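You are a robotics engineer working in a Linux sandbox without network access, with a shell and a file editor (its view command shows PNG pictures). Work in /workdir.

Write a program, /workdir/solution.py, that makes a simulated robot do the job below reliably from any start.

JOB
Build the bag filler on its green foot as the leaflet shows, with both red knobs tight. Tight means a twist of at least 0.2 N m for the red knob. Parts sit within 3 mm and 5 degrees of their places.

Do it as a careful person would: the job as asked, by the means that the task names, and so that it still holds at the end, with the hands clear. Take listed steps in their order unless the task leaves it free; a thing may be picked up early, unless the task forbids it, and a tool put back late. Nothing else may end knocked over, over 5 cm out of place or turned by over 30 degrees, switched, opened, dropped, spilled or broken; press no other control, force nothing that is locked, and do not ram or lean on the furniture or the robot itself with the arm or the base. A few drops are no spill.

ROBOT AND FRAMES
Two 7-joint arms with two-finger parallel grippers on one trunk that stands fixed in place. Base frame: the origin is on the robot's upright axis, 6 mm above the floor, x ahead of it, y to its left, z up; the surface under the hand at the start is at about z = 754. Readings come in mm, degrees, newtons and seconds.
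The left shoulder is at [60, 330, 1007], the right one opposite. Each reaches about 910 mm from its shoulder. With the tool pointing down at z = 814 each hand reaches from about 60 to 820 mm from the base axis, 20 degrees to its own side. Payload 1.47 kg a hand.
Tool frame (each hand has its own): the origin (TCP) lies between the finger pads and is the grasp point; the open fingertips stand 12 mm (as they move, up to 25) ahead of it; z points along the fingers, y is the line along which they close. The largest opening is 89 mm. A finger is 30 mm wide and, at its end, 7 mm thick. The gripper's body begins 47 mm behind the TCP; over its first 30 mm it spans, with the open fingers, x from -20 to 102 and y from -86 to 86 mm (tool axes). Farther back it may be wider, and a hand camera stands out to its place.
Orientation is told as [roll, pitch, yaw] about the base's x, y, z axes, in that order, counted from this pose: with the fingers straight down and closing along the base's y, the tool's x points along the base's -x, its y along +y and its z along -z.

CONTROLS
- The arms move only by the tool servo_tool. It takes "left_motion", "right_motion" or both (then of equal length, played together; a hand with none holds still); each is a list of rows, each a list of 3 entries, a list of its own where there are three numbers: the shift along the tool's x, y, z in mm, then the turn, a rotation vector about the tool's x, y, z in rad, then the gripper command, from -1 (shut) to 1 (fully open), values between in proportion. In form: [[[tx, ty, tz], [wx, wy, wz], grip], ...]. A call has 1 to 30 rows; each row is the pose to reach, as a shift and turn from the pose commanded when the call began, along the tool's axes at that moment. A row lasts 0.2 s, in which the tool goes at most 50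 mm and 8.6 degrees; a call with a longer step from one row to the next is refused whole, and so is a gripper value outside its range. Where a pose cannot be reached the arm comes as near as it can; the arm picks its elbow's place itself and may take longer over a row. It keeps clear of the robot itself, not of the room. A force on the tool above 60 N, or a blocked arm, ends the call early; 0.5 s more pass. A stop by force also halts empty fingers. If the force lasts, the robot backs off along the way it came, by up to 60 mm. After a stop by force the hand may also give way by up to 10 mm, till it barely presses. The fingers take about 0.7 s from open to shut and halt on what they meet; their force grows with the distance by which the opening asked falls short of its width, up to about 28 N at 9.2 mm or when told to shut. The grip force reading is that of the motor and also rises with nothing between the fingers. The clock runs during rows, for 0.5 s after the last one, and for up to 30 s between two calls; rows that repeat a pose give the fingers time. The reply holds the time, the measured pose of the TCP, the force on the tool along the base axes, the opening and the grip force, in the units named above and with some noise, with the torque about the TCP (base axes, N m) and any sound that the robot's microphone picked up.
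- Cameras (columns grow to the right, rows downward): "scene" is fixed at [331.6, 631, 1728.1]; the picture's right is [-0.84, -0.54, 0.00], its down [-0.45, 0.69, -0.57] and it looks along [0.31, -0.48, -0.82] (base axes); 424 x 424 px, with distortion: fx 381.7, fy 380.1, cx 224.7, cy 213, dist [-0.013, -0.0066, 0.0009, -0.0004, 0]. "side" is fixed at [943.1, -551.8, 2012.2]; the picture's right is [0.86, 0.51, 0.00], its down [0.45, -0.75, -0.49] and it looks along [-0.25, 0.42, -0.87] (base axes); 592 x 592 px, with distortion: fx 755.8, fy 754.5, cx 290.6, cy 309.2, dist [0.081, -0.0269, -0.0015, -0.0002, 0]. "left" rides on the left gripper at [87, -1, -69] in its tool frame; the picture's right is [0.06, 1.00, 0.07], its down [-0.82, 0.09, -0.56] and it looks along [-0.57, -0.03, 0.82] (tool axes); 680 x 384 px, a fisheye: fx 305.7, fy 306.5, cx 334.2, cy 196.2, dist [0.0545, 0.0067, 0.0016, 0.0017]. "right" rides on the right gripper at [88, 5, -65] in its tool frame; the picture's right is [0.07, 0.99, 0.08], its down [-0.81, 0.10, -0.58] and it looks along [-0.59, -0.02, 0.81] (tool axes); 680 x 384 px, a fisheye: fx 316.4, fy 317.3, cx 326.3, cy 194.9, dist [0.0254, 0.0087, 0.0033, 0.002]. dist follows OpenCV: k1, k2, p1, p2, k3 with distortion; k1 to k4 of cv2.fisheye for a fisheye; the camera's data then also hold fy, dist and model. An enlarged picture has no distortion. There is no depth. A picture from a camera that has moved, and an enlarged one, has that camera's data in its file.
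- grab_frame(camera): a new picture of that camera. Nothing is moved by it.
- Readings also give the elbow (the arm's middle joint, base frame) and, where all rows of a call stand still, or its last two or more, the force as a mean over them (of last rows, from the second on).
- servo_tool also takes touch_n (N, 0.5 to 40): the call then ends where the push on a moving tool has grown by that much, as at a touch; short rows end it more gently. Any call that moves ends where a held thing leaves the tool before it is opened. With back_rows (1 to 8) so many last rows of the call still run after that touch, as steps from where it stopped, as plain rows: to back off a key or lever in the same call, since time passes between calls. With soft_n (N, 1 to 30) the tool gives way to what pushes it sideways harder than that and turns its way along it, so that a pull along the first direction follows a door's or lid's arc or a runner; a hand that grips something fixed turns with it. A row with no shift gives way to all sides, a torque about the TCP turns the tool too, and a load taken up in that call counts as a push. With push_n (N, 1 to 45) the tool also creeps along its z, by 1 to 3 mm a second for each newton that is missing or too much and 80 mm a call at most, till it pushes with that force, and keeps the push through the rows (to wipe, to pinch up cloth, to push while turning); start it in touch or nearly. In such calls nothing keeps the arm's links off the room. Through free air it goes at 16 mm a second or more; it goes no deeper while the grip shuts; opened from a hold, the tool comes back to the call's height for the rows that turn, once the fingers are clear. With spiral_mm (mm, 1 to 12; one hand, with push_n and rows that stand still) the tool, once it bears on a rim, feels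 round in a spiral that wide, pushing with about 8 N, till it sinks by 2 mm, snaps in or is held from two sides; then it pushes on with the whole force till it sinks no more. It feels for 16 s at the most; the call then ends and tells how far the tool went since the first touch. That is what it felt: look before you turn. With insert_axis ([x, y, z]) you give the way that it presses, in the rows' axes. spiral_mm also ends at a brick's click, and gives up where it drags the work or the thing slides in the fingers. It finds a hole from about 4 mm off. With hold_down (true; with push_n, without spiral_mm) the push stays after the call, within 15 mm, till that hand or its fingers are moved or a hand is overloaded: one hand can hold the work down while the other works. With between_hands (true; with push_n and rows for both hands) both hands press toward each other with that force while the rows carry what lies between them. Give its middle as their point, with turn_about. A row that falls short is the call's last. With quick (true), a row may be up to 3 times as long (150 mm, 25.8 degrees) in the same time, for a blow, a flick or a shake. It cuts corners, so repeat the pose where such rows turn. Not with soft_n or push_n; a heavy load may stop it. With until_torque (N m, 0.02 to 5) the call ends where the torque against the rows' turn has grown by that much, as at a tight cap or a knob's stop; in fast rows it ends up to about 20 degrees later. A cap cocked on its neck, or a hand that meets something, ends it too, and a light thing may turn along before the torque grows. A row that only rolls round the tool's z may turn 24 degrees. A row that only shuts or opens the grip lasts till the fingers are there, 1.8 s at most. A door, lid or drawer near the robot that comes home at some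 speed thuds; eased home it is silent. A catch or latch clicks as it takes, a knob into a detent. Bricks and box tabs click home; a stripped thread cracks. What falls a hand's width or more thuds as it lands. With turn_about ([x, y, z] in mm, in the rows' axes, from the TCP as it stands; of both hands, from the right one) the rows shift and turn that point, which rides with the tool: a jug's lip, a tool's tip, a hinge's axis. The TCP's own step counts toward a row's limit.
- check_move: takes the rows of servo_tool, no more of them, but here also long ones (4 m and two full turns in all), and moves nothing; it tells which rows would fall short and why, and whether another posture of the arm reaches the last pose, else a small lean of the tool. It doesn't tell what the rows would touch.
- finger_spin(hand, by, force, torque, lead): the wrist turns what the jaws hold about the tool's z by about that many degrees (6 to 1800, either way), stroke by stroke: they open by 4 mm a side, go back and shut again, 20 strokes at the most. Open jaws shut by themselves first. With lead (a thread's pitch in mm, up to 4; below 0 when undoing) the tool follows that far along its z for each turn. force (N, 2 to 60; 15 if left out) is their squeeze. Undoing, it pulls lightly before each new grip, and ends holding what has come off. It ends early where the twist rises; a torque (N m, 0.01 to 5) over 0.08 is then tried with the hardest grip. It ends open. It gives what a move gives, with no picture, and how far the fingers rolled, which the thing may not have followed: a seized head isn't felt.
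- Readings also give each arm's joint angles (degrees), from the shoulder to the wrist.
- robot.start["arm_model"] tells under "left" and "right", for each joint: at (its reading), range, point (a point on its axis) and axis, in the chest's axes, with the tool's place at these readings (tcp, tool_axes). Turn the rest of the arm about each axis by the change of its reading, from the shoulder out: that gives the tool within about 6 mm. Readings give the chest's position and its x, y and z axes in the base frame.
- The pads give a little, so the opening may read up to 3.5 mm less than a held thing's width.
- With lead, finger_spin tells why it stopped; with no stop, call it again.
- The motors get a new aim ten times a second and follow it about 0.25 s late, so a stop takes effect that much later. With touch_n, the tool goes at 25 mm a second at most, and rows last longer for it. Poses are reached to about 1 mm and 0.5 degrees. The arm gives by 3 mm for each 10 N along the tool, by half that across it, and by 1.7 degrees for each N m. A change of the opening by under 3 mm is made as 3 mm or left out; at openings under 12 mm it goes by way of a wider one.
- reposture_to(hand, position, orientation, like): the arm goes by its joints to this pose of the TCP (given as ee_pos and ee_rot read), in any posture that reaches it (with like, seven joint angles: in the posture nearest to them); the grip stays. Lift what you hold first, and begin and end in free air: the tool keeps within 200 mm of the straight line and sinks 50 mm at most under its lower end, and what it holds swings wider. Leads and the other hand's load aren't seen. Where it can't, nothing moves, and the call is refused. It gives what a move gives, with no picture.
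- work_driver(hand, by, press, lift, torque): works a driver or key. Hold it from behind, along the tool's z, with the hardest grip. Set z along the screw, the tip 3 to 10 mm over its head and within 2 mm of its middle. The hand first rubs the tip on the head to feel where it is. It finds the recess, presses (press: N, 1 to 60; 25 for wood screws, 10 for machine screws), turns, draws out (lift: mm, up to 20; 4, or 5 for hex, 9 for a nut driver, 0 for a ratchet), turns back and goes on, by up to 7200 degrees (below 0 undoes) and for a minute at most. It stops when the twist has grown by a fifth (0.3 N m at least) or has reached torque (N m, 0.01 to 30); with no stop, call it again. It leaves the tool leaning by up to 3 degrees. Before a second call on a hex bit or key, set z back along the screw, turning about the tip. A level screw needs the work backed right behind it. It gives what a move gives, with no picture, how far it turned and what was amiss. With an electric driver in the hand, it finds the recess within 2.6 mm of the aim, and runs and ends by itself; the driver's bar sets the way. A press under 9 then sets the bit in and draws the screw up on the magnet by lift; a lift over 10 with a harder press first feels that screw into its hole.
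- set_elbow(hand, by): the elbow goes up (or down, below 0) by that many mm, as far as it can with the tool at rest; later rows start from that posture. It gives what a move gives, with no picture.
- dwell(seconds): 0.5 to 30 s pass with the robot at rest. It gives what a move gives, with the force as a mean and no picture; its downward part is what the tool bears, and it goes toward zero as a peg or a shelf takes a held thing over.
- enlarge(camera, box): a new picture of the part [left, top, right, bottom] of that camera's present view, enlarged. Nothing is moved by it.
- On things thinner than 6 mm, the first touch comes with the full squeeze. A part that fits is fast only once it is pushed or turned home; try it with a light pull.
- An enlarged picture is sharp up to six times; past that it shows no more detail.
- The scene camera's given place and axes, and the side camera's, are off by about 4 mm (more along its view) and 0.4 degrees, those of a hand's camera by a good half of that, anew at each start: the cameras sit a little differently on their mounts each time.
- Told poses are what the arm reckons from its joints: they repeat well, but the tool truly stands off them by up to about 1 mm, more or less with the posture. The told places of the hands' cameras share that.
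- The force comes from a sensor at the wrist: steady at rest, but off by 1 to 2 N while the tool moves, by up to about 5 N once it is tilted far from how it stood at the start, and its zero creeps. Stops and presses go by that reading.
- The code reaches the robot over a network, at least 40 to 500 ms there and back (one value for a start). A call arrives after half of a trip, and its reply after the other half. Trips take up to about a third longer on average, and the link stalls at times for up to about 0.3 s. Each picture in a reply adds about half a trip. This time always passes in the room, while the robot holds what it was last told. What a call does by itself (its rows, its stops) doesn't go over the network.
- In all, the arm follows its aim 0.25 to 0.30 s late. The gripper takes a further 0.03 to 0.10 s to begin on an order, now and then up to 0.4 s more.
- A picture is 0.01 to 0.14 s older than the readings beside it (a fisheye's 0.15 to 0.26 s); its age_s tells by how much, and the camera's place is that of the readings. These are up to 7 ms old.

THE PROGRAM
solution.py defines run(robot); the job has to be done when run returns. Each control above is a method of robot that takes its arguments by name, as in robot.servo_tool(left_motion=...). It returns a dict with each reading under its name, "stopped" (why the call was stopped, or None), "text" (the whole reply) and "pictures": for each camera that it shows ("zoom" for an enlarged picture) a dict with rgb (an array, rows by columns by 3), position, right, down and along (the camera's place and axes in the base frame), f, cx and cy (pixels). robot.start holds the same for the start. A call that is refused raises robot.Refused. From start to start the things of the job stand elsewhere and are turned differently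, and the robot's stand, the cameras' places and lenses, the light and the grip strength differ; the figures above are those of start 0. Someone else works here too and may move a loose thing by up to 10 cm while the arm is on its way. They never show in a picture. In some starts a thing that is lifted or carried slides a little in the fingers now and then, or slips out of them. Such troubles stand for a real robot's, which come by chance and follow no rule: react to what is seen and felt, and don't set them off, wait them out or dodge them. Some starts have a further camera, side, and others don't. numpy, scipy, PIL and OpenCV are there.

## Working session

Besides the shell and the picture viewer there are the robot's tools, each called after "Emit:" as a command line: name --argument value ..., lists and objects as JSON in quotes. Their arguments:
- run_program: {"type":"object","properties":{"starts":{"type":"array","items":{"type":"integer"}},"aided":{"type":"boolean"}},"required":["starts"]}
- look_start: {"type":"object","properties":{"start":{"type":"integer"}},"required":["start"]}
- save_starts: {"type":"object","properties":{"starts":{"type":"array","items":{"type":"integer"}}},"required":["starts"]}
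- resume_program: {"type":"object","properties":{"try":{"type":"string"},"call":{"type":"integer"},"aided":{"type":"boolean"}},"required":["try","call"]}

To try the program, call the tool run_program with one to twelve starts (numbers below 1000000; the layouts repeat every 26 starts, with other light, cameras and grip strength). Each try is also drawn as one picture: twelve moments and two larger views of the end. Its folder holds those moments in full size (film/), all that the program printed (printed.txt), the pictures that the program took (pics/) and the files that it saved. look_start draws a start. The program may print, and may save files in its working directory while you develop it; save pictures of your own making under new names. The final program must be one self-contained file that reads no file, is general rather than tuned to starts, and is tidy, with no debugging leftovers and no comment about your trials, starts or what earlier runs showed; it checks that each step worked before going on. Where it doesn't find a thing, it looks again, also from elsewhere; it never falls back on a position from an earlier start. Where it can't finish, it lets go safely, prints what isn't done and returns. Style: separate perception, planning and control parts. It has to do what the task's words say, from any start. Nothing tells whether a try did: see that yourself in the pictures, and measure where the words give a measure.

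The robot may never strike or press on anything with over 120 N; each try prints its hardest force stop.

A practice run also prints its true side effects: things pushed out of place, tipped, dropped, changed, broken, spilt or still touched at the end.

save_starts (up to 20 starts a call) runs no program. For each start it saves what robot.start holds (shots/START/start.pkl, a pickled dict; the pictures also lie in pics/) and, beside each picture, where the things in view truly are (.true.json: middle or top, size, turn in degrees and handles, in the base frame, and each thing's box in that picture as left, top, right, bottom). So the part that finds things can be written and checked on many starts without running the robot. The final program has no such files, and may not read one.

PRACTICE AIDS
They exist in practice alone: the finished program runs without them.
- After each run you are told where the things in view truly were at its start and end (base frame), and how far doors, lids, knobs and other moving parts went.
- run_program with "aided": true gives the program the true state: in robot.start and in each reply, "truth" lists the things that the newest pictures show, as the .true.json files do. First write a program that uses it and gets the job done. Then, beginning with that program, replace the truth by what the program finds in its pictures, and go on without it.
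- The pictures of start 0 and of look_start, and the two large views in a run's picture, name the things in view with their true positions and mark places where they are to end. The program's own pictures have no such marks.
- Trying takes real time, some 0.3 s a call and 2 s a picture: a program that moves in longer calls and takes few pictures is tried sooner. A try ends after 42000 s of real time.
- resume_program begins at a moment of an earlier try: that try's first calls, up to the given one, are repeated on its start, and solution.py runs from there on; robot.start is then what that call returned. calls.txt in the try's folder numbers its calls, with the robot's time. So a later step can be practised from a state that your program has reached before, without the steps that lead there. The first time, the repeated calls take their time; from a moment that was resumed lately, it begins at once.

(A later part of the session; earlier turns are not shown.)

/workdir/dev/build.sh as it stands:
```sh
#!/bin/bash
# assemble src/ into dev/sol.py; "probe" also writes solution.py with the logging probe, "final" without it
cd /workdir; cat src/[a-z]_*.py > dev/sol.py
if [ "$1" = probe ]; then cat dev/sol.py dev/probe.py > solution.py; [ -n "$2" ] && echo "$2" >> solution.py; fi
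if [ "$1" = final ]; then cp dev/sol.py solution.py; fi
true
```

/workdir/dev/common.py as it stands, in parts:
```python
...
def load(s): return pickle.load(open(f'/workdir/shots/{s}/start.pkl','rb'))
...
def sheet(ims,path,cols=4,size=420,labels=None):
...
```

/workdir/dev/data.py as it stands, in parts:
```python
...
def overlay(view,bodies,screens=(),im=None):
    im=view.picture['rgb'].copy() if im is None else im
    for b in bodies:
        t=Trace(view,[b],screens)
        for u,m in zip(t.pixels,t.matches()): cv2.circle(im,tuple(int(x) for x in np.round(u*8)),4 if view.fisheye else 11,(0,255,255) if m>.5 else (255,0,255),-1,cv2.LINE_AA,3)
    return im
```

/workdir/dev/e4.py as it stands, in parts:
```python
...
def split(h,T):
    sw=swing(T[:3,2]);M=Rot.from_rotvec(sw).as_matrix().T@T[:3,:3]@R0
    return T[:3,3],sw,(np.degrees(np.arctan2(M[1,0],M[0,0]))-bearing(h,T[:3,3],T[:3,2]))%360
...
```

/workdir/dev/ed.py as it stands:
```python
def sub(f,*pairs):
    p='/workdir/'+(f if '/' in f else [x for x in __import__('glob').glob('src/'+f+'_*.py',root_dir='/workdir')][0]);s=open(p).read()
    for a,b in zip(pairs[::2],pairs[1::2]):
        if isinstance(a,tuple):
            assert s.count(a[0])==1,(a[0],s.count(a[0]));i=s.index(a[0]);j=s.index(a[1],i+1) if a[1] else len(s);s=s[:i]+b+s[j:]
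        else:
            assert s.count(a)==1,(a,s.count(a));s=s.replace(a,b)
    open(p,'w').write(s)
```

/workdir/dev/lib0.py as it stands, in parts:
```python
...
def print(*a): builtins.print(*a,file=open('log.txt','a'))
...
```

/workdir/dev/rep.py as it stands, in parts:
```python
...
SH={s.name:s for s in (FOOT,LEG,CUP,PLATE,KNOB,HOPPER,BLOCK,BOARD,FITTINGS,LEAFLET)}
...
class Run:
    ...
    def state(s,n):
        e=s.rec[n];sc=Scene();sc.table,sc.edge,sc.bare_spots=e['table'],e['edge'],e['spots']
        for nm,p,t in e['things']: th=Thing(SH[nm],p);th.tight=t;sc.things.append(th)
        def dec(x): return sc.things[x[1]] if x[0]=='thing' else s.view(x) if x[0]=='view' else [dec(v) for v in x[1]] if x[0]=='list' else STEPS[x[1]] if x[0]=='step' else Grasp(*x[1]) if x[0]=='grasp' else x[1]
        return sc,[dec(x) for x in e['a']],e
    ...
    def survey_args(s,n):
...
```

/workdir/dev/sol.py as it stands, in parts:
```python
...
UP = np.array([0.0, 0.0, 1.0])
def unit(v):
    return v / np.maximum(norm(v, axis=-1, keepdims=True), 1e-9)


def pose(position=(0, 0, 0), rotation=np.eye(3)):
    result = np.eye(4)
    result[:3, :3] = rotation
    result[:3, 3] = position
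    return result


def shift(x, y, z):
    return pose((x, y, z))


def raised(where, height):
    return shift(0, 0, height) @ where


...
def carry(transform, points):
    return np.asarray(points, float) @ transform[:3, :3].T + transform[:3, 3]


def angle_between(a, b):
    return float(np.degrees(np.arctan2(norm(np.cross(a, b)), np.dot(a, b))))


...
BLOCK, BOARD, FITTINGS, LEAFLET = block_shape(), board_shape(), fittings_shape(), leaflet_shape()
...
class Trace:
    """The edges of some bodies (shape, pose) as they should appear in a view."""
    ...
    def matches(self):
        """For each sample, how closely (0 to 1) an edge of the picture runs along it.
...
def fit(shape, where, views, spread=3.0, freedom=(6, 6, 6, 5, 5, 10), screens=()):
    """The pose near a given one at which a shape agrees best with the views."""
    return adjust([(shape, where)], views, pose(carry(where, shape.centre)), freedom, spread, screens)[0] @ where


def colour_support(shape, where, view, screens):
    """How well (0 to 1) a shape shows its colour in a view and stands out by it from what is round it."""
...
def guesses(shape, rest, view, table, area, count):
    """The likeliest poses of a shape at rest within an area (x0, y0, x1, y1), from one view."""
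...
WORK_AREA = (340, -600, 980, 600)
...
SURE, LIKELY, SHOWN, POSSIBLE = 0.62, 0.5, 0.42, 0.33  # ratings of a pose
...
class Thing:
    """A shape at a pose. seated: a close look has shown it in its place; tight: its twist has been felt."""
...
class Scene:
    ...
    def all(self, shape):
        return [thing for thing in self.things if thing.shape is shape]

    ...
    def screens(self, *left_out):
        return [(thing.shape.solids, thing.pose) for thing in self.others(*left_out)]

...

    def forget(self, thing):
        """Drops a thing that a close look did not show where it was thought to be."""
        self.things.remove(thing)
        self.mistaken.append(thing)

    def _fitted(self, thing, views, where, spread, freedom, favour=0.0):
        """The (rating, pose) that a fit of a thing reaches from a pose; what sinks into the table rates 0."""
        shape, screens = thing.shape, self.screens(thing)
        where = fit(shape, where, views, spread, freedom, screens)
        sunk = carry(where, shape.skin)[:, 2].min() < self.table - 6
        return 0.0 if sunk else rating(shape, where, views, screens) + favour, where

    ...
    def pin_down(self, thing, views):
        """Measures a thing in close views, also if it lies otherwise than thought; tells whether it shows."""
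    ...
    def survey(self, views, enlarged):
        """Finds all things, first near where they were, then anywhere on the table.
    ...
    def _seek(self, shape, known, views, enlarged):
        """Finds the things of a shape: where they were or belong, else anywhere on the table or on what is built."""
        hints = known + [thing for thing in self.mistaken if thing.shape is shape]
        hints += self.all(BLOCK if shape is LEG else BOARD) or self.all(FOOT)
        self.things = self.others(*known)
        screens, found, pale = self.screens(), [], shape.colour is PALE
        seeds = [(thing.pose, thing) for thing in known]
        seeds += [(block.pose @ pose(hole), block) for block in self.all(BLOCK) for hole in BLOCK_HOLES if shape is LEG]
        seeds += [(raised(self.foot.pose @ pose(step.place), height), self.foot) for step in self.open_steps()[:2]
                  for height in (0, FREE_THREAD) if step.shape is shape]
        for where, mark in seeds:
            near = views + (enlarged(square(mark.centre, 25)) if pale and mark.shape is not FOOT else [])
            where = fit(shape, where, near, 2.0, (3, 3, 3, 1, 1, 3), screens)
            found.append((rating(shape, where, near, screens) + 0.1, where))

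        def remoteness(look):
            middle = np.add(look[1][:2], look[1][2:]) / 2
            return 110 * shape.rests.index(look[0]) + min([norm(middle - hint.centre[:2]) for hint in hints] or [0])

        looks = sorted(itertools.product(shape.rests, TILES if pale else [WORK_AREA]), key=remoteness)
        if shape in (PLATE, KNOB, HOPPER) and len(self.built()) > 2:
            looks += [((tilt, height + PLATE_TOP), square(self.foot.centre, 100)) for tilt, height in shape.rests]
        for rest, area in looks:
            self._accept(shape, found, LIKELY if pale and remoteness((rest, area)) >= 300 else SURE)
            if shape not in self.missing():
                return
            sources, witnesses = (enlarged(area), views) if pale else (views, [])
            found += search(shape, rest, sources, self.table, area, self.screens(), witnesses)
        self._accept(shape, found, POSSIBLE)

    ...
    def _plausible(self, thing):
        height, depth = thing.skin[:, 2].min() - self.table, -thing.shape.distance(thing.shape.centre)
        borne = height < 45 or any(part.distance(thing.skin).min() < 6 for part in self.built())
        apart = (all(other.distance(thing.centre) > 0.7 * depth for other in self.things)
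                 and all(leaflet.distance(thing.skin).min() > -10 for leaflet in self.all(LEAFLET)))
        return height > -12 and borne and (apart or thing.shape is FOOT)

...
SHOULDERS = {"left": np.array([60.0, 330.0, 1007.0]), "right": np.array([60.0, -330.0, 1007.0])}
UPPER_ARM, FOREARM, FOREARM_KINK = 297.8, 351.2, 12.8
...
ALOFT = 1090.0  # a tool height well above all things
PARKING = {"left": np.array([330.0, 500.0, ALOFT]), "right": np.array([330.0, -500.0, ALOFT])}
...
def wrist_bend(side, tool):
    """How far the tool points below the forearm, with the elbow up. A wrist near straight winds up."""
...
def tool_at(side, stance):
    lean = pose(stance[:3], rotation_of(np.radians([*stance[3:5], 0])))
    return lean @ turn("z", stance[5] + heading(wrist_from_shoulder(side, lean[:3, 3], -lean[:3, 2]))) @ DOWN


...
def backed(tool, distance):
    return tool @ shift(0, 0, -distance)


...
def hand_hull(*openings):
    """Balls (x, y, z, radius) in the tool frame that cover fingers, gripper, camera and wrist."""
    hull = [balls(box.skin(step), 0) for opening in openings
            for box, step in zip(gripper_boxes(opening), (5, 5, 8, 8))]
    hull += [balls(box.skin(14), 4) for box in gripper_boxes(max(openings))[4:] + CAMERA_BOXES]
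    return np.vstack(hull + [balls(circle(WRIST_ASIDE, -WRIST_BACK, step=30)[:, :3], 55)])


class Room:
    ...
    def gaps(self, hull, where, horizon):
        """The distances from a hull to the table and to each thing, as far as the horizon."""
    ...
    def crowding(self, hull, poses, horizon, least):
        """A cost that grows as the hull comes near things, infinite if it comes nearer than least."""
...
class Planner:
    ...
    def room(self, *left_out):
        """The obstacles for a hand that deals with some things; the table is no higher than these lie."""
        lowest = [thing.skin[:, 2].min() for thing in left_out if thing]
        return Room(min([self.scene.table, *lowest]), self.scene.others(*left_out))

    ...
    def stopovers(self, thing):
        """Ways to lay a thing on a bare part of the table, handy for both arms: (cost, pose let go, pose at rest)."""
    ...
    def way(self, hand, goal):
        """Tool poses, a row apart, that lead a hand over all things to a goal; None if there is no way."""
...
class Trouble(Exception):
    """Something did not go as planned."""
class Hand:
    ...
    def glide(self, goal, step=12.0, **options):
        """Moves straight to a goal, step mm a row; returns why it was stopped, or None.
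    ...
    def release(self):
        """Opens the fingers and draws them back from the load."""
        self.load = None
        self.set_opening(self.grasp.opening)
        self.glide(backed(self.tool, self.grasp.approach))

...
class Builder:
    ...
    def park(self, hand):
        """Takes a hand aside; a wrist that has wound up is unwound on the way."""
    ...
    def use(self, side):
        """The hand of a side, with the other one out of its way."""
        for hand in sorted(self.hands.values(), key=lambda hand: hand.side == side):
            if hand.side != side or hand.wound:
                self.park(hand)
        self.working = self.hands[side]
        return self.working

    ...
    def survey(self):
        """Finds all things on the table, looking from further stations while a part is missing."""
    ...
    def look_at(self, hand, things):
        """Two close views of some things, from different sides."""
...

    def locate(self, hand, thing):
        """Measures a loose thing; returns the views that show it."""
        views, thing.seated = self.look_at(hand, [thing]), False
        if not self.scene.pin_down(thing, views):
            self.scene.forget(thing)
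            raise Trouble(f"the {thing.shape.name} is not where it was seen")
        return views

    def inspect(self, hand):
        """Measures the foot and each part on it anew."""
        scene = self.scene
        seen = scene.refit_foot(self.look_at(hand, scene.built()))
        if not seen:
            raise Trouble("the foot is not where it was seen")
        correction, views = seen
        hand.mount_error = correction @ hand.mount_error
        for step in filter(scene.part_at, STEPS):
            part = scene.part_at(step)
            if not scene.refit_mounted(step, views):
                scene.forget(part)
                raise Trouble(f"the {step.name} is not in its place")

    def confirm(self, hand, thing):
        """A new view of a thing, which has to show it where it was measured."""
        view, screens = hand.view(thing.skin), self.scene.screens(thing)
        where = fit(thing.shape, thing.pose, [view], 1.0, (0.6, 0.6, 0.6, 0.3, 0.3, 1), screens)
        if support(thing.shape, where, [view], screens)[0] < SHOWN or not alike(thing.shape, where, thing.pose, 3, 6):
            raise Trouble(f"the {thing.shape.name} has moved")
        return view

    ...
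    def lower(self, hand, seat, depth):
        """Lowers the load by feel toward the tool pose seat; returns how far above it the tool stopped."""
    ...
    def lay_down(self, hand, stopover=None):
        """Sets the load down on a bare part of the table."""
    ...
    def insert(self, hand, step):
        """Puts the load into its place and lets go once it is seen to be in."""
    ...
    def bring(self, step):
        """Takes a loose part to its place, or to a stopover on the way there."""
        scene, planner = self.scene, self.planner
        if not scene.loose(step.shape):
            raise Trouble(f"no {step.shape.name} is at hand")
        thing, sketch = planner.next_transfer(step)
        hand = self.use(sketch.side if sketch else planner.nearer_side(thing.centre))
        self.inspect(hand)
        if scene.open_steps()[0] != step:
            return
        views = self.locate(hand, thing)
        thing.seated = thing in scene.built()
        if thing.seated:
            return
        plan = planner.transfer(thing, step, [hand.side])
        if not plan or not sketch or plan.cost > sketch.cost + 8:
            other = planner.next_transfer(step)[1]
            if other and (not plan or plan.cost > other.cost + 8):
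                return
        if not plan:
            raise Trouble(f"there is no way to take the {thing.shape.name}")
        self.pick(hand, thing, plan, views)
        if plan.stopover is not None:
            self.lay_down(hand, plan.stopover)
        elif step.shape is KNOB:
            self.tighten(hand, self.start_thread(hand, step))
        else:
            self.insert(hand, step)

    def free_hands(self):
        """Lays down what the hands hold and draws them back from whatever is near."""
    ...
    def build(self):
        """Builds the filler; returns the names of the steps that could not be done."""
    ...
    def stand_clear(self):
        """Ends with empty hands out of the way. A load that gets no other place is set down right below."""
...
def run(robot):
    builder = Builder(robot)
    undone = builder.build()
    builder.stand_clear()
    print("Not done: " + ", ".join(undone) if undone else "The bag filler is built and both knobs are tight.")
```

```bash
cd /workdir && python3 - <<'E'
import sys;sys.path.insert(0,'dev')
from ed import sub
sub('e','''    straight = max(0, 20 - wrist_bend(side, tool)) / 20
    return max(0, 30 - spare) / 15 + (lean / 35) ** 2 + (max(0, twist - 100) / 45) ** 2 + straight
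''','''    return max(0, 30 - spare) / 15 + (lean / 35) ** 2 + (max(0, twist - 100) / 45) ** 2 + straightness(side, tool)
''','''def wrist_bend(side, tool):
    """How far the tool points below the forearm, with the elbow up. A wrist near straight winds up."""''','''def straightness(side, tool):
    """A cost for a wrist that is near straight or bent backward, with the elbow up: there it winds up."""''',
'''    return angle_between(-UP, wrist) - corner - FOREARM_KINK - lean
''','''    bend = angle_between(-UP, wrist) - corner - FOREARM_KINK - lean
    return (max(0, 22 - bend) / 8) ** 2
''',
('def above(','    return next('),'''def above(side, stance, level, inward=0.0, lean=1.0):
    """A stance raised to a level, with a share of its lean, and drawn toward the shoulder at least till it is in reach."""
    toward = np.r_[unit((SHOULDERS[side] - stance[:3])[:2]), 0, 0, 0, 0]
    stance = np.r_[stance[:2], max(level, stance[2]), lean * stance[3:5], stance[5]] + inward * toward
''',
('        ways = [[start, end]]','        best = None'),'''        levels = np.arange(min(start[2], end[2]) + 30, 1170, 45)
        ways = [[start, end]]
        for (inward, lean), level in itertools.product([(0, 1), (60, 1), (0, 0.3)], levels):
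            ways.append([start, first, above(side, first, level, inward, lean), above(side, last, level, 0, lean), last, end])
''','''                cost += sum(room.crowding(hull, [where], 45, least) for where in poses)
''','''                cost += sum(room.crowding(hull, [where], 45, least) for where in poses)
                cost += max(straightness(side, where) for where in poses)
''')
sub('f','''        """Takes a hand aside; a wrist that has wound up is unwound on the way."""
        goal = tool_at(hand.side, np.r_[PARKING[hand.side], 0, 0, 180])
''','''        """Takes a hand aside, but a load not off the table; a wrist that has wound up is unwound on the way."""
        goal = tool_at(hand.side, np.r_[(540, 220 * hand.sign, ALOFT) if hand.load else PARKING[hand.side], 0, 0, 180])
''','''    def aim(self''','''    def set_down(self, hand):
        """Sets a load that gets no better place down by feel, just as it is held."""
        for _, spot, _ in itertools.islice(self.planner.stopovers(hand.load), 1):
            hand.glide(raised(hand.tool, max(0, ALOFT - hand.tool[2, 3])), touch_n=8)
            hand.glide(shift(*(spot - hand.load.pose)[:2, 3], 0) @ hand.tool, touch_n=8)
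        hand.glide(raised(hand.tool, self.scene.table - hand.tool[2, 3]), 4, touch_n=3)
        hand.release()

    def aim(self''',
('    def free_hands(','    def build('),'''    def free_hands(self):
        """Lays down what the hands hold and draws them back from whatever is near."""
        for hand in self.hands.values():
            try:
                if hand.load:
                    self.lay_down(self.use(hand.side))
            except (Trouble, self.robot.Refused) as trouble:
                print(f"Trouble: {trouble}")
            if hand.load:
                self.set_down(hand)
            if self.planner.room().gaps(hand_hull(round(hand.opening)), hand.tool, 20).min() < 15:
                hand.glide(backed(hand.tool, 60), touch_n=10)
            if hand.wound:
                self.park(hand)

''',
('    def stand_clear(','def run('),'''    def stand_clear(self):
        """Ends with empty hands out of the way."""
        for _ in range(3):
            try:
                self.free_hands()
                for hand in self.hands.values():
                    self.park(hand)
                return
            except (Trouble, self.robot.Refused) as trouble:
                print(f"Trouble in clearing the hands: {trouble}")


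''')
E
grep -n wrist_bend src/*.py; dev/build.sh; cd dev; python3 t3.py | grep -v missing | cut -c1-200 | grep -E " (15|20|30|45|58|122) c"; cd ..; dev/build.sh probe "_DROPS=dict(leg=2,cup=1,plate=1,knob=1,hopper=1);_END=True"
```

```text
4: tow l275/5 foot [546. -26.] 19 | leg l 0 c0 | leg l 0 c0 | cup r 30 c5 | plate r 0 c2 | knob l 0 c3 | knob l 0 c3 | hopper r 0 c0 2s
10: tow l130/2 foot [560.  40.] -6 | leg l 0 c0 | leg l 0 c0 | cup r 122 c19 RELAY | cup l 58 c7 | plate r 0 c2 | knob l 0 c3 | knob l 0 c3 | hopper r 0 c0 6s
16: tow l130/2 foot [ 440. -140.] 2 | leg l 0 c0 | leg l 0 c0 | cup r 0 c0 | plate r 0 c2 | knob r 0 c3 | knob r 0 c3 | hopper r 58 c7 3s
23: tow r230/5 foot [515. -31.] -32 | leg l 0 c0 | leg l 15 c1 | cup r 0 c0 | plate r 0 c2 | knob r 0 c3 | knob l 0 c3 | hopper r 0 c0 2s
24: tow l100/1 foot [584.  54.] 36 | leg l 0 c0 | leg l 0 c0 | cup r 45 c8 | plate r 0 c7 | knob l 0 c3 | knob l 0 c3 | hopper l 20 c7 3s
25: tow r90/1 foot [ 605. -174.] 14 | leg r 15 c1 | leg l 15 c1 | cup r 0 c0 | plate r 0 c5 | knob r 0 c3 | knob r 0 c3 | hopper r 0 c0 2s
```

Emit:
run_program --starts '[155,110,150,152]' --aided true

```text
start 155: the program ran to its end; ended at 1903 s after 791 calls; force stops 0; side effects: none; picture: runs/025_start155/film.png
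truly, at the start (base frame, mm): green filler foot middle [686.0, -152.0, 787.0], turned 7.0 degrees; square leg middle [661.0, 53.0, 846.0], turned 95.0 degrees; square leg middle [666.0, -17.0, 846.0], turned -84.0 degrees; white bag cup middle [668.0, -483.0, 826.0], turned 76.0 degrees; green bridge plate middle [597.0, -409.0, 792.0], turned 82.0 degrees; orange hopper middle [727.0, -404.0, 828.0], turned -121.0 degrees; red knob middle [613.0, 29.0, 799.0], turned -126.0 degrees; red knob middle [601.0, -23.0, 799.0], turned -28.0 degrees; hopper board middle [666.0, -427.0, 792.0], turned -116.0 degrees; leg block middle [638.0, 16.0, 779.0], turned -86.0 degrees
truly, at the end (base frame, mm): green filler foot middle [487.0, -45.0, 787.0], turned -54.0 degrees; square leg middle [440.0, 19.0, 852.0], turned -145.0 degrees; square leg middle [535.0, -110.0, 852.0], turned -54.0 degrees; white bag cup middle [488.0, -45.0, 830.0], turned 171.0 degrees; green bridge plate middle [487.0, -46.0, 911.0], turned 127.0 degrees; orange hopper middle [487.0, -46.0, 929.0], turned -89.0 degrees; red knob middle [440.0, 19.0, 926.0], turned -57.0 degrees; red knob middle [535.0, -110.0, 926.0], turned 57.0 degrees; white counting dish middle [360.0, -744.0, 785.0], turned -72.0 degrees
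truly, parts that move: carton flap turns from 0 (shut) to 80 (open) degrees: -0.1 at the start, -0.1 to -0.1 on the way, -0.1 at the end; left goods cupboard door turns from 0 (shut) to 100 (open) degrees: 15.6 at the start, 15.6 to 15.6 on the way, 15.6 at the end; kitchen scale tare button slides from 0 (shut) to 2 (open) mm: -0 at the start, -0 to -0 on the way, -0 at the end
Trouble: the foot did not slide freely
Trouble: the leg slipped out of the fingers
Trouble: the leg slipped out of the fingers
Trouble: the leg slipped out of the fingers
Trouble: the leg slipped out of the fingers
Trouble: the leg slipped out of the fingers
Trouble: the cup slipped out of the fingers
Trouble: the plate slipped out of the fingers
Trouble: the knob slipped out of the fingers
Trouble: the hopper slipped out of the fingers
The bag filler is built and both knobs are tight.

start 110: the program ran to its end; ended at 1556 s after 762 calls; force stops 0; side effects: none; picture: runs/025_start110/film.png
truly, at the start (base frame, mm): green filler foot middle [703.0, 232.0, 771.0], turned 6.0 degrees; square leg middle [655.0, 457.0, 830.0], turned 81.0 degrees; square leg middle [648.0, 388.0, 830.0], turned -94.0 degrees; white bag cup middle [798.0, -76.0, 810.0], turned -157.0 degrees; green bridge plate middle [713.0, -28.0, 776.0], turned 105.0 degrees; orange hopper middle [825.0, 25.0, 812.0], turned 136.0 degrees; red knob middle [590.0, 466.0, 783.0], turned 11.0 degrees; red knob middle [589.0, 406.0, 783.0], turned -36.0 degrees; white counting dish middle [602.0, -394.0, 769.0], turned -59.0 degrees; leg block middle [627.0, 425.0, 763.0], turned -96.0 degrees; bag filler leaflet middle [787.0, 661.0, 886.0], turned -79.0 degrees
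truly, at the end (base frame, mm): green filler foot middle [631.0, 235.0, 771.0], turned 0.0 degrees; square leg middle [472.0, 112.0, 762.0], turned -110.0 degrees; square leg middle [711.0, 236.0, 836.0], turned 90.0 degrees; white bag cup middle [798.0, -76.0, 810.0], turned -157.0 degrees; green bridge plate middle [713.0, -28.0, 776.0], turned 105.0 degrees; orange hopper middle [825.0, 25.0, 812.0], turned 136.0 degrees; red knob middle [589.0, 467.0, 783.0], turned 10.0 degrees; red knob middle [587.0, 406.0, 783.0], turned -36.0 degrees; white counting dish middle [602.0, -394.0, 769.0], turned -59.0 degrees; leg block middle [624.0, 426.0, 763.0], turned -98.0 degrees
truly, parts that move: carton flap turns from 0 (shut) to 80 (open) degrees: -0.1 at the start, -0.1 to -0.1 on the way, -0.1 at the end
Trouble: the leg slipped out of the fingers
Trouble: the leg slipped out of the fingers
Trouble: the leg slipped out of the fingers
Trouble: the leg slipped out of the fingers
Trouble: the leg is too far off for a close look
Trouble: the leg is too far off for a close look
Trouble: the leg has moved
Trouble: the leg is too far off for a close look
Trouble: the leg is too far off for a close look
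Trouble: the leg is too far off for a close look
Trouble: the leg is too far off for a close look
Trouble: the leg is too far off for a close look
Trouble: the leg is too far off for a close look
Not done: second leg, cup, bridge plate, first knob, second knob, hopper

start 150: the program ran to its end; ended at 1471 s after 495 calls; force stops 0; side effects: none; picture: runs/025_start150/film.png
truly, at the start (base frame, mm): green filler foot middle [659.0, 128.0, 780.0], turned -139.0 degrees; square leg middle [595.0, 376.0, 838.0], turned -61.0 degrees; square leg middle [631.0, 315.0, 838.0], turned 121.0 degrees; white bag cup middle [837.0, -147.0, 819.0], turned -10.0 degrees; green bridge plate middle [654.0, -124.0, 785.0], turned -85.0 degrees; orange hopper middle [794.0, -63.0, 821.0], turned -32.0 degrees; red knob middle [562.0, 350.0, 792.0], turned -134.0 degrees; red knob middle [581.0, 307.0, 792.0], turned 149.0 degrees; leg block middle [591.0, 333.0, 772.0], turned -59.0 degrees; bag filler leaflet middle [708.0, 585.0, 894.0], turned -74.0 degrees; hopper board middle [750.0, -111.0, 785.0], turned -89.0 degrees
truly, at the end (base frame, mm): green filler foot middle [572.0, 72.0, 780.0], turned -136.0 degrees; square leg middle [515.0, 16.0, 844.0], turned -138.0 degrees; square leg middle [630.0, 127.0, 844.0], turned 133.0 degrees; white bag cup middle [573.0, 71.0, 823.0], turned 20.0 degrees; green bridge plate middle [573.0, 71.0, 904.0], turned -136.0 degrees; orange hopper middle [572.0, 70.0, 922.0], turned -89.0 degrees; red knob middle [515.0, 16.0, 919.0], turned -53.0 degrees; red knob middle [630.0, 127.0, 919.0], turned 25.0 degrees; white counting dish middle [633.0, -507.0, 778.0], turned -56.0 degrees; leg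 block middle [591.0, 333.0, 772.0], turned -59.0 degrees
truly, parts that move: carton flap turns from 0 (shut) to 80 (open) degrees: -0.1 at the start, -0.1 to -0.1 on the way, -0.1 at the end
Trouble: the foot has moved
Trouble: the leg slipped out of the fingers
Trouble: the leg slipped out of the fingers
Trouble: the cup slipped out of the fingers
Trouble: the plate slipped out of the fingers
Trouble: the knob slipped out of the fingers
Trouble: the hopper slipped out of the fingers
The bag filler is built and both knobs are tight.

start 152: the program ran to its end; ended at 1600 s after 616 calls; force stops 0; side effects: none; picture: runs/025_start152/film.png
truly, at the start (base frame, mm): green filler foot middle [716.0, 77.0, 778.0], turned -143.0 degrees; square leg middle [668.0, 313.0, 836.0], turned 2.0 degrees; square leg middle [678.0, 244.0, 836.0], turned 3.0 degrees; white bag cup middle [879.0, -228.0, 817.0], turned 158.0 degrees; green bridge plate middle [722.0, -205.0, 782.0], turned -70.0 degrees; orange hopper middle [828.0, -73.0, 817.0], turned -135.0 degrees; red knob middle [608.0, 322.0, 790.0], turned 158.0 degrees; red knob middle [611.0, 239.0, 790.0], turned -156.0 degrees; leg block middle [648.0, 275.0, 769.0], turned -82.0 degrees; bag filler leaflet middle [793.0, 519.0, 892.0], turned -82.0 degrees
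truly, at the end (base frame, mm): green filler foot middle [585.0, 33.0, 778.0], turned -162.0 degrees; square leg middle [509.0, 8.0, 842.0], turned -72.0 degrees; square leg middle [661.0, 58.0, 842.0], turned 16.0 degrees; white bag cup middle [584.0, 34.0, 821.0], turned -109.0 degrees; green bridge plate middle [585.0, 34.0, 901.0], turned 18.0 degrees; orange hopper middle [828.0, -73.0, 817.0], turned -135.0 degrees; red knob middle [661.0, 58.0, 917.0], turned -88.0 degrees; red knob middle [943.0, 261.0, 778.0], turned 92.0 degrees
truly, parts that move: carton flap turns from 0 (shut) to 80 (open) degrees: -0.1 at the start, -0.1 to -0.1 on the way, -0.1 at the end; right goods cupboard door turns from 0 (shut) to 100 (open) degrees: 19.9 at the start, 19.9 to 19.9 on the way, 19.9 at the end
Trouble: the leg slipped out of the fingers
Trouble: the leg slipped out of the fingers
Trouble: the cup is not where it was seen
Trouble: the cup slipped out of the fingers
Trouble: the plate slipped out of the fingers
Trouble: the knob slipped out of the fingers
Trouble: the knob is too far off for a close look
Trouble: the knob is too far off for a close look
Trouble: the knob is too far off for a close look
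Trouble: the knob is too far off for a close look
Trouble: the knob is too far off for a close look
Trouble: the knob is too far off for a close look
Trouble: the knob is too far off for a close look
Trouble: the knob is too far off for a close look
Trouble: the knob is too far off for a close look
Not done: second knob, hopper
```

```bash
cd /workdir && dev/lg 025_start110 | grep -E "DROP|TROUBLE|=survey|^ *leg@|pin_down" | sed -n '16,50p' | cut -c1-130; cat dev/sv.py
```

```text
418s #200 =pin_down[21] pic90 1.0 5s leg@[690.9 304.5 770.4] tilt 99.4 err [-0.1 0.5 -1.6] (100) moved 1.5 3.3
441s #208 TROUBLE the leg slipped out of the fingers
527s #262 =survey[26] pic125 None 31s 
 leg@[691.9 306.1 771.4] tilt 99.0 err [-0.1 0.1 0.4] (100) 
 leg@[690.7 309. 789.6] tilt 98.3 err [-1.3 3. 18.6] (100) 
571s #273 =pin_down[30] pic129 1.0 4s leg@[691.9 306.3 771.3] tilt 99.8 err [-0.1 0.3 0.3] (100) moved 18.5 3.1
595s #281 TROUBLE the leg slipped out of the fingers
686s #337 =survey[34] pic162 None 28s 
 leg@[671.9 295.4 770.4] tilt 96.9 err [0.9 2.4 -3.6] (96) 
 leg@[969.9 476.5 829.2] tilt 4.1 err [298.9 183.5 55.2] (96) 
727s #350 =pin_down[38] pic166 1.0 4s leg@[670.5 293.6 772.1] tilt 97.4 err [-0.5 0.6 -1.9] (96) moved 2.8 6.8
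844s #409 TROUBLE the leg is too far off for a close look
881s #432 =survey[59] pic189 None 7s 
 leg@[710.6 237.3 833.8] tilt 0.0 err [-0.4 1.3 -2.2] (0) 
 leg@[970.9 480.4 822.8] tilt 1.9 err [259.9 244.4 -13.2] (0) 
906s #439 TROUBLE the leg is too far off for a close look
988s #484 =survey[64] pic217 None 28s 
 leg@[711. 236.6 834.1] tilt 0.1 err [0. 0.6 -1.9] (0) 
 leg@[596. 565. 766.4] tilt 94.3 err [-115. 329. -69.6] (0) 
1022s #496 =pin_down[69] pic221 1.0 4s leg@[588. 561.8 761.6] tilt 89.8 err [-123. 325.8 -74.4] (0) moved 9.9 6.2
1033s #499 TROUBLE the leg has moved
1096s #536 =survey[71] pic246 None 23s 
 leg@[711.3 237.3 834.8] tilt 0.3 err [0.3 1.3 -1.2] (0) 
 leg@[972.3 476.5 829.1] tilt 3.6 err [261.3 240.5 -6.9] (0) 
1120s #543 TROUBLE the leg is too far off for a close look
1200s #588 =survey[76] pic274 None 25s 
 leg@[711.2 237. 834. ] tilt 0.2 err [0.2 1. -2. ] (0) 
 leg@[974.1 482.7 824.2] tilt 4.3 err [263.1 246.7 -11.8] (0) 
1222s #595 TROUBLE the leg is too far off for a close look
1300s #640 =survey[81] pic302 None 23s 
 leg@[710.9 237.3 834.1] tilt 0.3 err [-0.1 1.3 -1.9] (0) 
 leg@[972.6 477.5 828.6] tilt 4.0 err [261.6 241.5 -7.4] (0) 
1319s #646 TROUBLE the leg is too far off for a close look
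1361s #671 =survey[86] pic316 None 7s 
 leg@[711. 237.6 833.9] tilt 0.2 err [0. 1.6 -2.1] (0) 
from rep import *
from multiprocessing import Pool
import resource
np.set_printoptions(legacy='1.25')
def one(a):
    d,n=a;R=Run(os.path.basename(d));sc,V,enl=R.survey_args(n);t0=time.time();sc.survey(V,enl)
    def er(t):
        e=[norm(R.err(v.id,t.shape,t.pose)) for v in V if R.truth(v.id,t.shape,t.pose)];return f'{min(e):.0f}' if e else '?'
    return f'{d[-12:]} {n} {time.time()-t0:.0f}s {len(R.used)} {resource.getrusage(0).ru_maxrss//1024}MB '+' '.join(t.shape.name[:1]+t.shape.name[-1]+er(t) for t in sc.things if t.shape in CZ)+' '+str([s.name for s in sc.missing()] or '')
if __name__=='__main__':
    J=[]
    for p in sys.argv[1].split(','):
        for d in sorted(glob.glob('/workdir/runs/'+p+'*')):
            if os.path.exists(d+'/rec.pkl'): J+=[(d,n) for n,e in enumerate(Run(os.path.basename(d)).rec) if e['f']=='survey'][:int(sys.argv[2])]
    for o in Pool(2).imap(one,J): print(o,flush=True)
```

```bash
cd /workdir && dev/lg 025_start110 | grep -E "DROP|TROUBLE|=survey|^ *leg@|pin_down" | sed -n '1,15p' | cut -c1-130; cd dev; cat > s2.py <<'E'
from rep import *
import sol
R=Run(sys.argv[1]);ims=[]
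for n in map(int,sys.argv[3:]):
    sc,V,enl=R.survey_args(n);shape=SH[sys.argv[2]];old=sol.search;F=[]
    def s(sh,rest,views,*a,**k):
        r=old(sh,rest,views,*a,**k)
        if sh is shape: F.extend((x,p,views) for x,p in r)
        return r
    sol.search=s;sc.survey(V,enl);sol.search=old;out=[]
    for x,p,v in sorted(F,key=lambda e:-e[0]):
        if not any(norm(carry(p,shape.centre)-carry(q,shape.centre))<12 for _,q,_ in out) and sc._plausible(Thing(shape,p)) or any(t.pose is p for t in sc.things): out.append((x,p,v))
    print(n,[('%.2f'%x,carry(p,shape.centre).round().astype(int).tolist(),round(angle_between(UP,p[:3,2]))) for x,p,_ in out[:7]])
    ims+=[overlay(v[0],[(shape,p)],sc.screens(*sc.all(shape))) for x,p,v in out[:4]]
sheet(ims,'z.jpg',4,440,list(range(len(ims))))
E
python3 s2.py 025_start110 leg 26 34 71
```

```text
56s #24 =survey[0] pic13 None 31s 
 leg@[654.4 456.4 831. ] tilt 0.7 err [-0.6 -0.6 1. ] (0) 
 leg@[649.1 388.4 829.3] tilt 0.8 err [1.1 0.4 -0.7] (0) 
130s #52 =pin_down[5] pic20 1.0 0s leg@[654.8 457.4 830.1] tilt 0.0 err [-0.2 0.4 0.1] (0) moved 1.4 2.1
152s #62 DROP leg 20 23
161s #65 TROUBLE the leg slipped out of the fingers
255s #123 =survey[9] pic56 None 28s 
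 leg@[648.2 388.6 829.2] tilt 0.7 err [0.2 0.6 -0.8] (0) 
 leg@[978.7 487.1 824. ] tilt 0.9 err [330.7 99.1 -6. ] (0) 
290s #135 =pin_down[13] pic60 1.0 1s leg@[647.6 387.1 829.6] tilt 1.1 err [-0.4 -0.9 -0.4] (0) moved 1.7 7.6
312s #145 DROP leg 9 12
319s #148 TROUBLE the leg slipped out of the fingers
375s #188 =survey[17] pic86 None 15s 
 leg@[970.3 477.4 829.3] tilt 3.5 err [279.3 173.4 57.3] (100) 
 leg@[690.9 304.5 772. ] tilt 99.4 err [-0.1 0.5 -0. ] (100) 
26 [('0.71', [691, 306, 770], 100), ('0.52', [969, 500, 823], 5), ('0.49', [349, 530, 828], 12), ('0.48', [706, 601, 765], 86), ('0.47', [939, 460, 827], 6), ('0.37', [378, 225, 819], 2), ('0.32', [687, 289, 831], 13)]
34 [('0.75', [670, 293, 772], 96), ('0.52', [976, 486, 821], 4), ('0.52', [596, 297, 752], 90), ('0.47', [375, 276, 830], 3), ('0.47', [349, 536, 832], 12), ('0.43', [936, 457, 822], 1), ('0.42', [661, 232, 837], 11)]
71 [('0.54', [973, 482, 826], 2), ('0.44', [348, 534, 825], 12), ('0.43', [377, 231, 823], 7), ('0.43', [392, 248, 825], 2), ('0.41', [348, 387, 768], 82), ('0.40', [342, 408, 762], 87), ('0.39', [358, 486, 827], 11)]
```

View /workdir/dev/z.jpg

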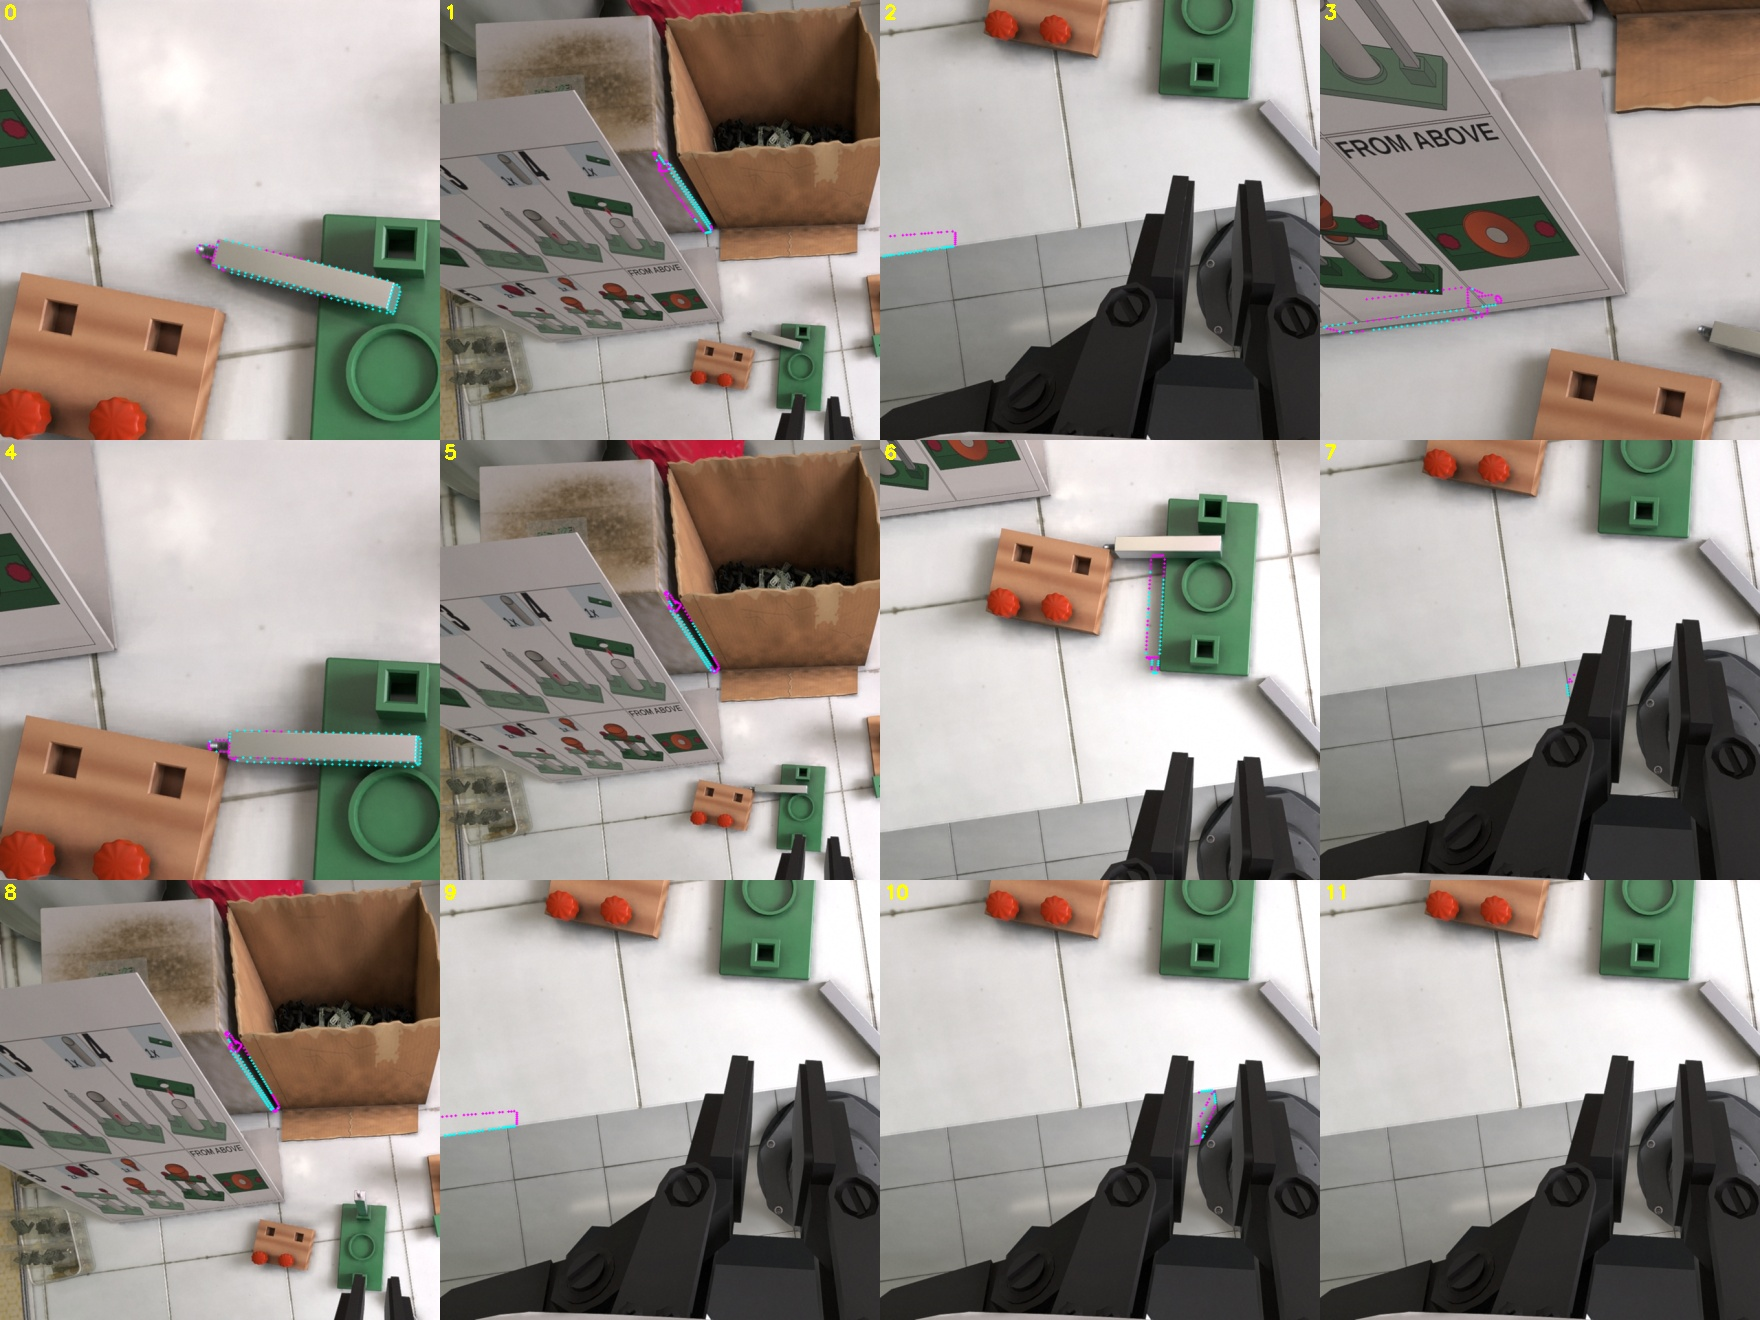

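```bash
cd /workdir && python3 - <<'E'
import sys;sys.path.insert(0,'dev')
from ed import sub
sub('d','LIKELY if pale and remoteness((rest, area)) >= 300 else SURE','SURE')
sub('f',('    def locate(','    def inspect('),'''    def locate(self, hand, thing):
        """Measures a loose thing; returns the views that show it."""
        try:
            views, thing.seated = self.look_at(hand, [thing]), False
            if not self.scene.pin_down(thing, views):
                raise Trouble(f"the {thing.shape.name} is not where it was seen")
        except Trouble:
            self.scene.forget(thing)
            raise
        return views

''','''            raise Trouble(f"the {thing.shape.name} has moved")
''','''            self.scene.doubt(thing)
            raise Trouble(f"the {thing.shape.name} has moved")
''','''            raise Trouble(f"there is no way to take''','''            scene.doubt(thing)
            raise Trouble(f"there is no way to take''')
sub('d',('    def forget(','    def _fitted'),'''    def doubt(self, thing):
        """Notes that a thing may have been taken for what it is not, so that a survey rates its pose lower."""
        self.mistaken.append(Thing(thing.shape, thing.pose))

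    def forget(self, thing):
        """Drops a thing that a close look did not show where it was thought to be."""
        self.doubt(thing)
        self.things.remove(thing)

''')
E
dev/build.sh; cd dev; cat > l3.py <<'E'
from rep import *
for d in sorted(glob.glob('/workdir/runs/02[235]*/rec.pkl'))+['/workdir/runs/021_start142/']:
    R=Run(d.split('/')[-2]);sc,a,e=R.state(0);views=a[0];things=[Thing(SH[n],p) for n,p,_ in e['after']];table=things[0].pose[2,3]
    if any(t.shape is LEAFLET for t in things): continue
    print(d)
    for v in views[:2]:
        f=[(g,fit(LEAFLET,g,[v],3.0)) for g in guesses(LEAFLET,LEAFLET.rests[0],v,table,WORK_AREA,4)]
        print('  ',[(g[:3,3].round().tolist(),'%.2f'%Trace(v,[(LEAFLET,p)]).matches().mean(),'%.2f'%colour_support(LEAFLET,p,v,[]),'%.2f'%unit(carry(inv(p),v.eye))[2]) for g,p in f[:2]])
E
python3 l3.py 2>&1 | grep -v -i warn
```

```text
  print('  ',[(g[:3,3].round().tolist(),'%.2f'%Trace(v,[(LEAFLET,p)]).matches().mean(),'%.2f'%colour_support(LEAFLET,p,v,[]),'%.2f'%unit(carry(inv(p),v.eye))[2]) for g,p in f[:2]])
  ret = ret.dtype.type(ret / rcount)
/workdir/runs/021_start142/
   [([622.0, -30.0, 820.0], '0.98', '1.00', '0.00'), ([597.0, -15.0, 820.0], '0.64', '1.00', '-0.00')]
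   [([456.0, -393.0, 820.0], '1.00', '1.00', '-0.00'), ([452.0, -367.0, 820.0], 'nan', '1.00', '-0.02')]
```

```bash
cd /workdir && dev/build.sh probe
```

```text
(no output)
```

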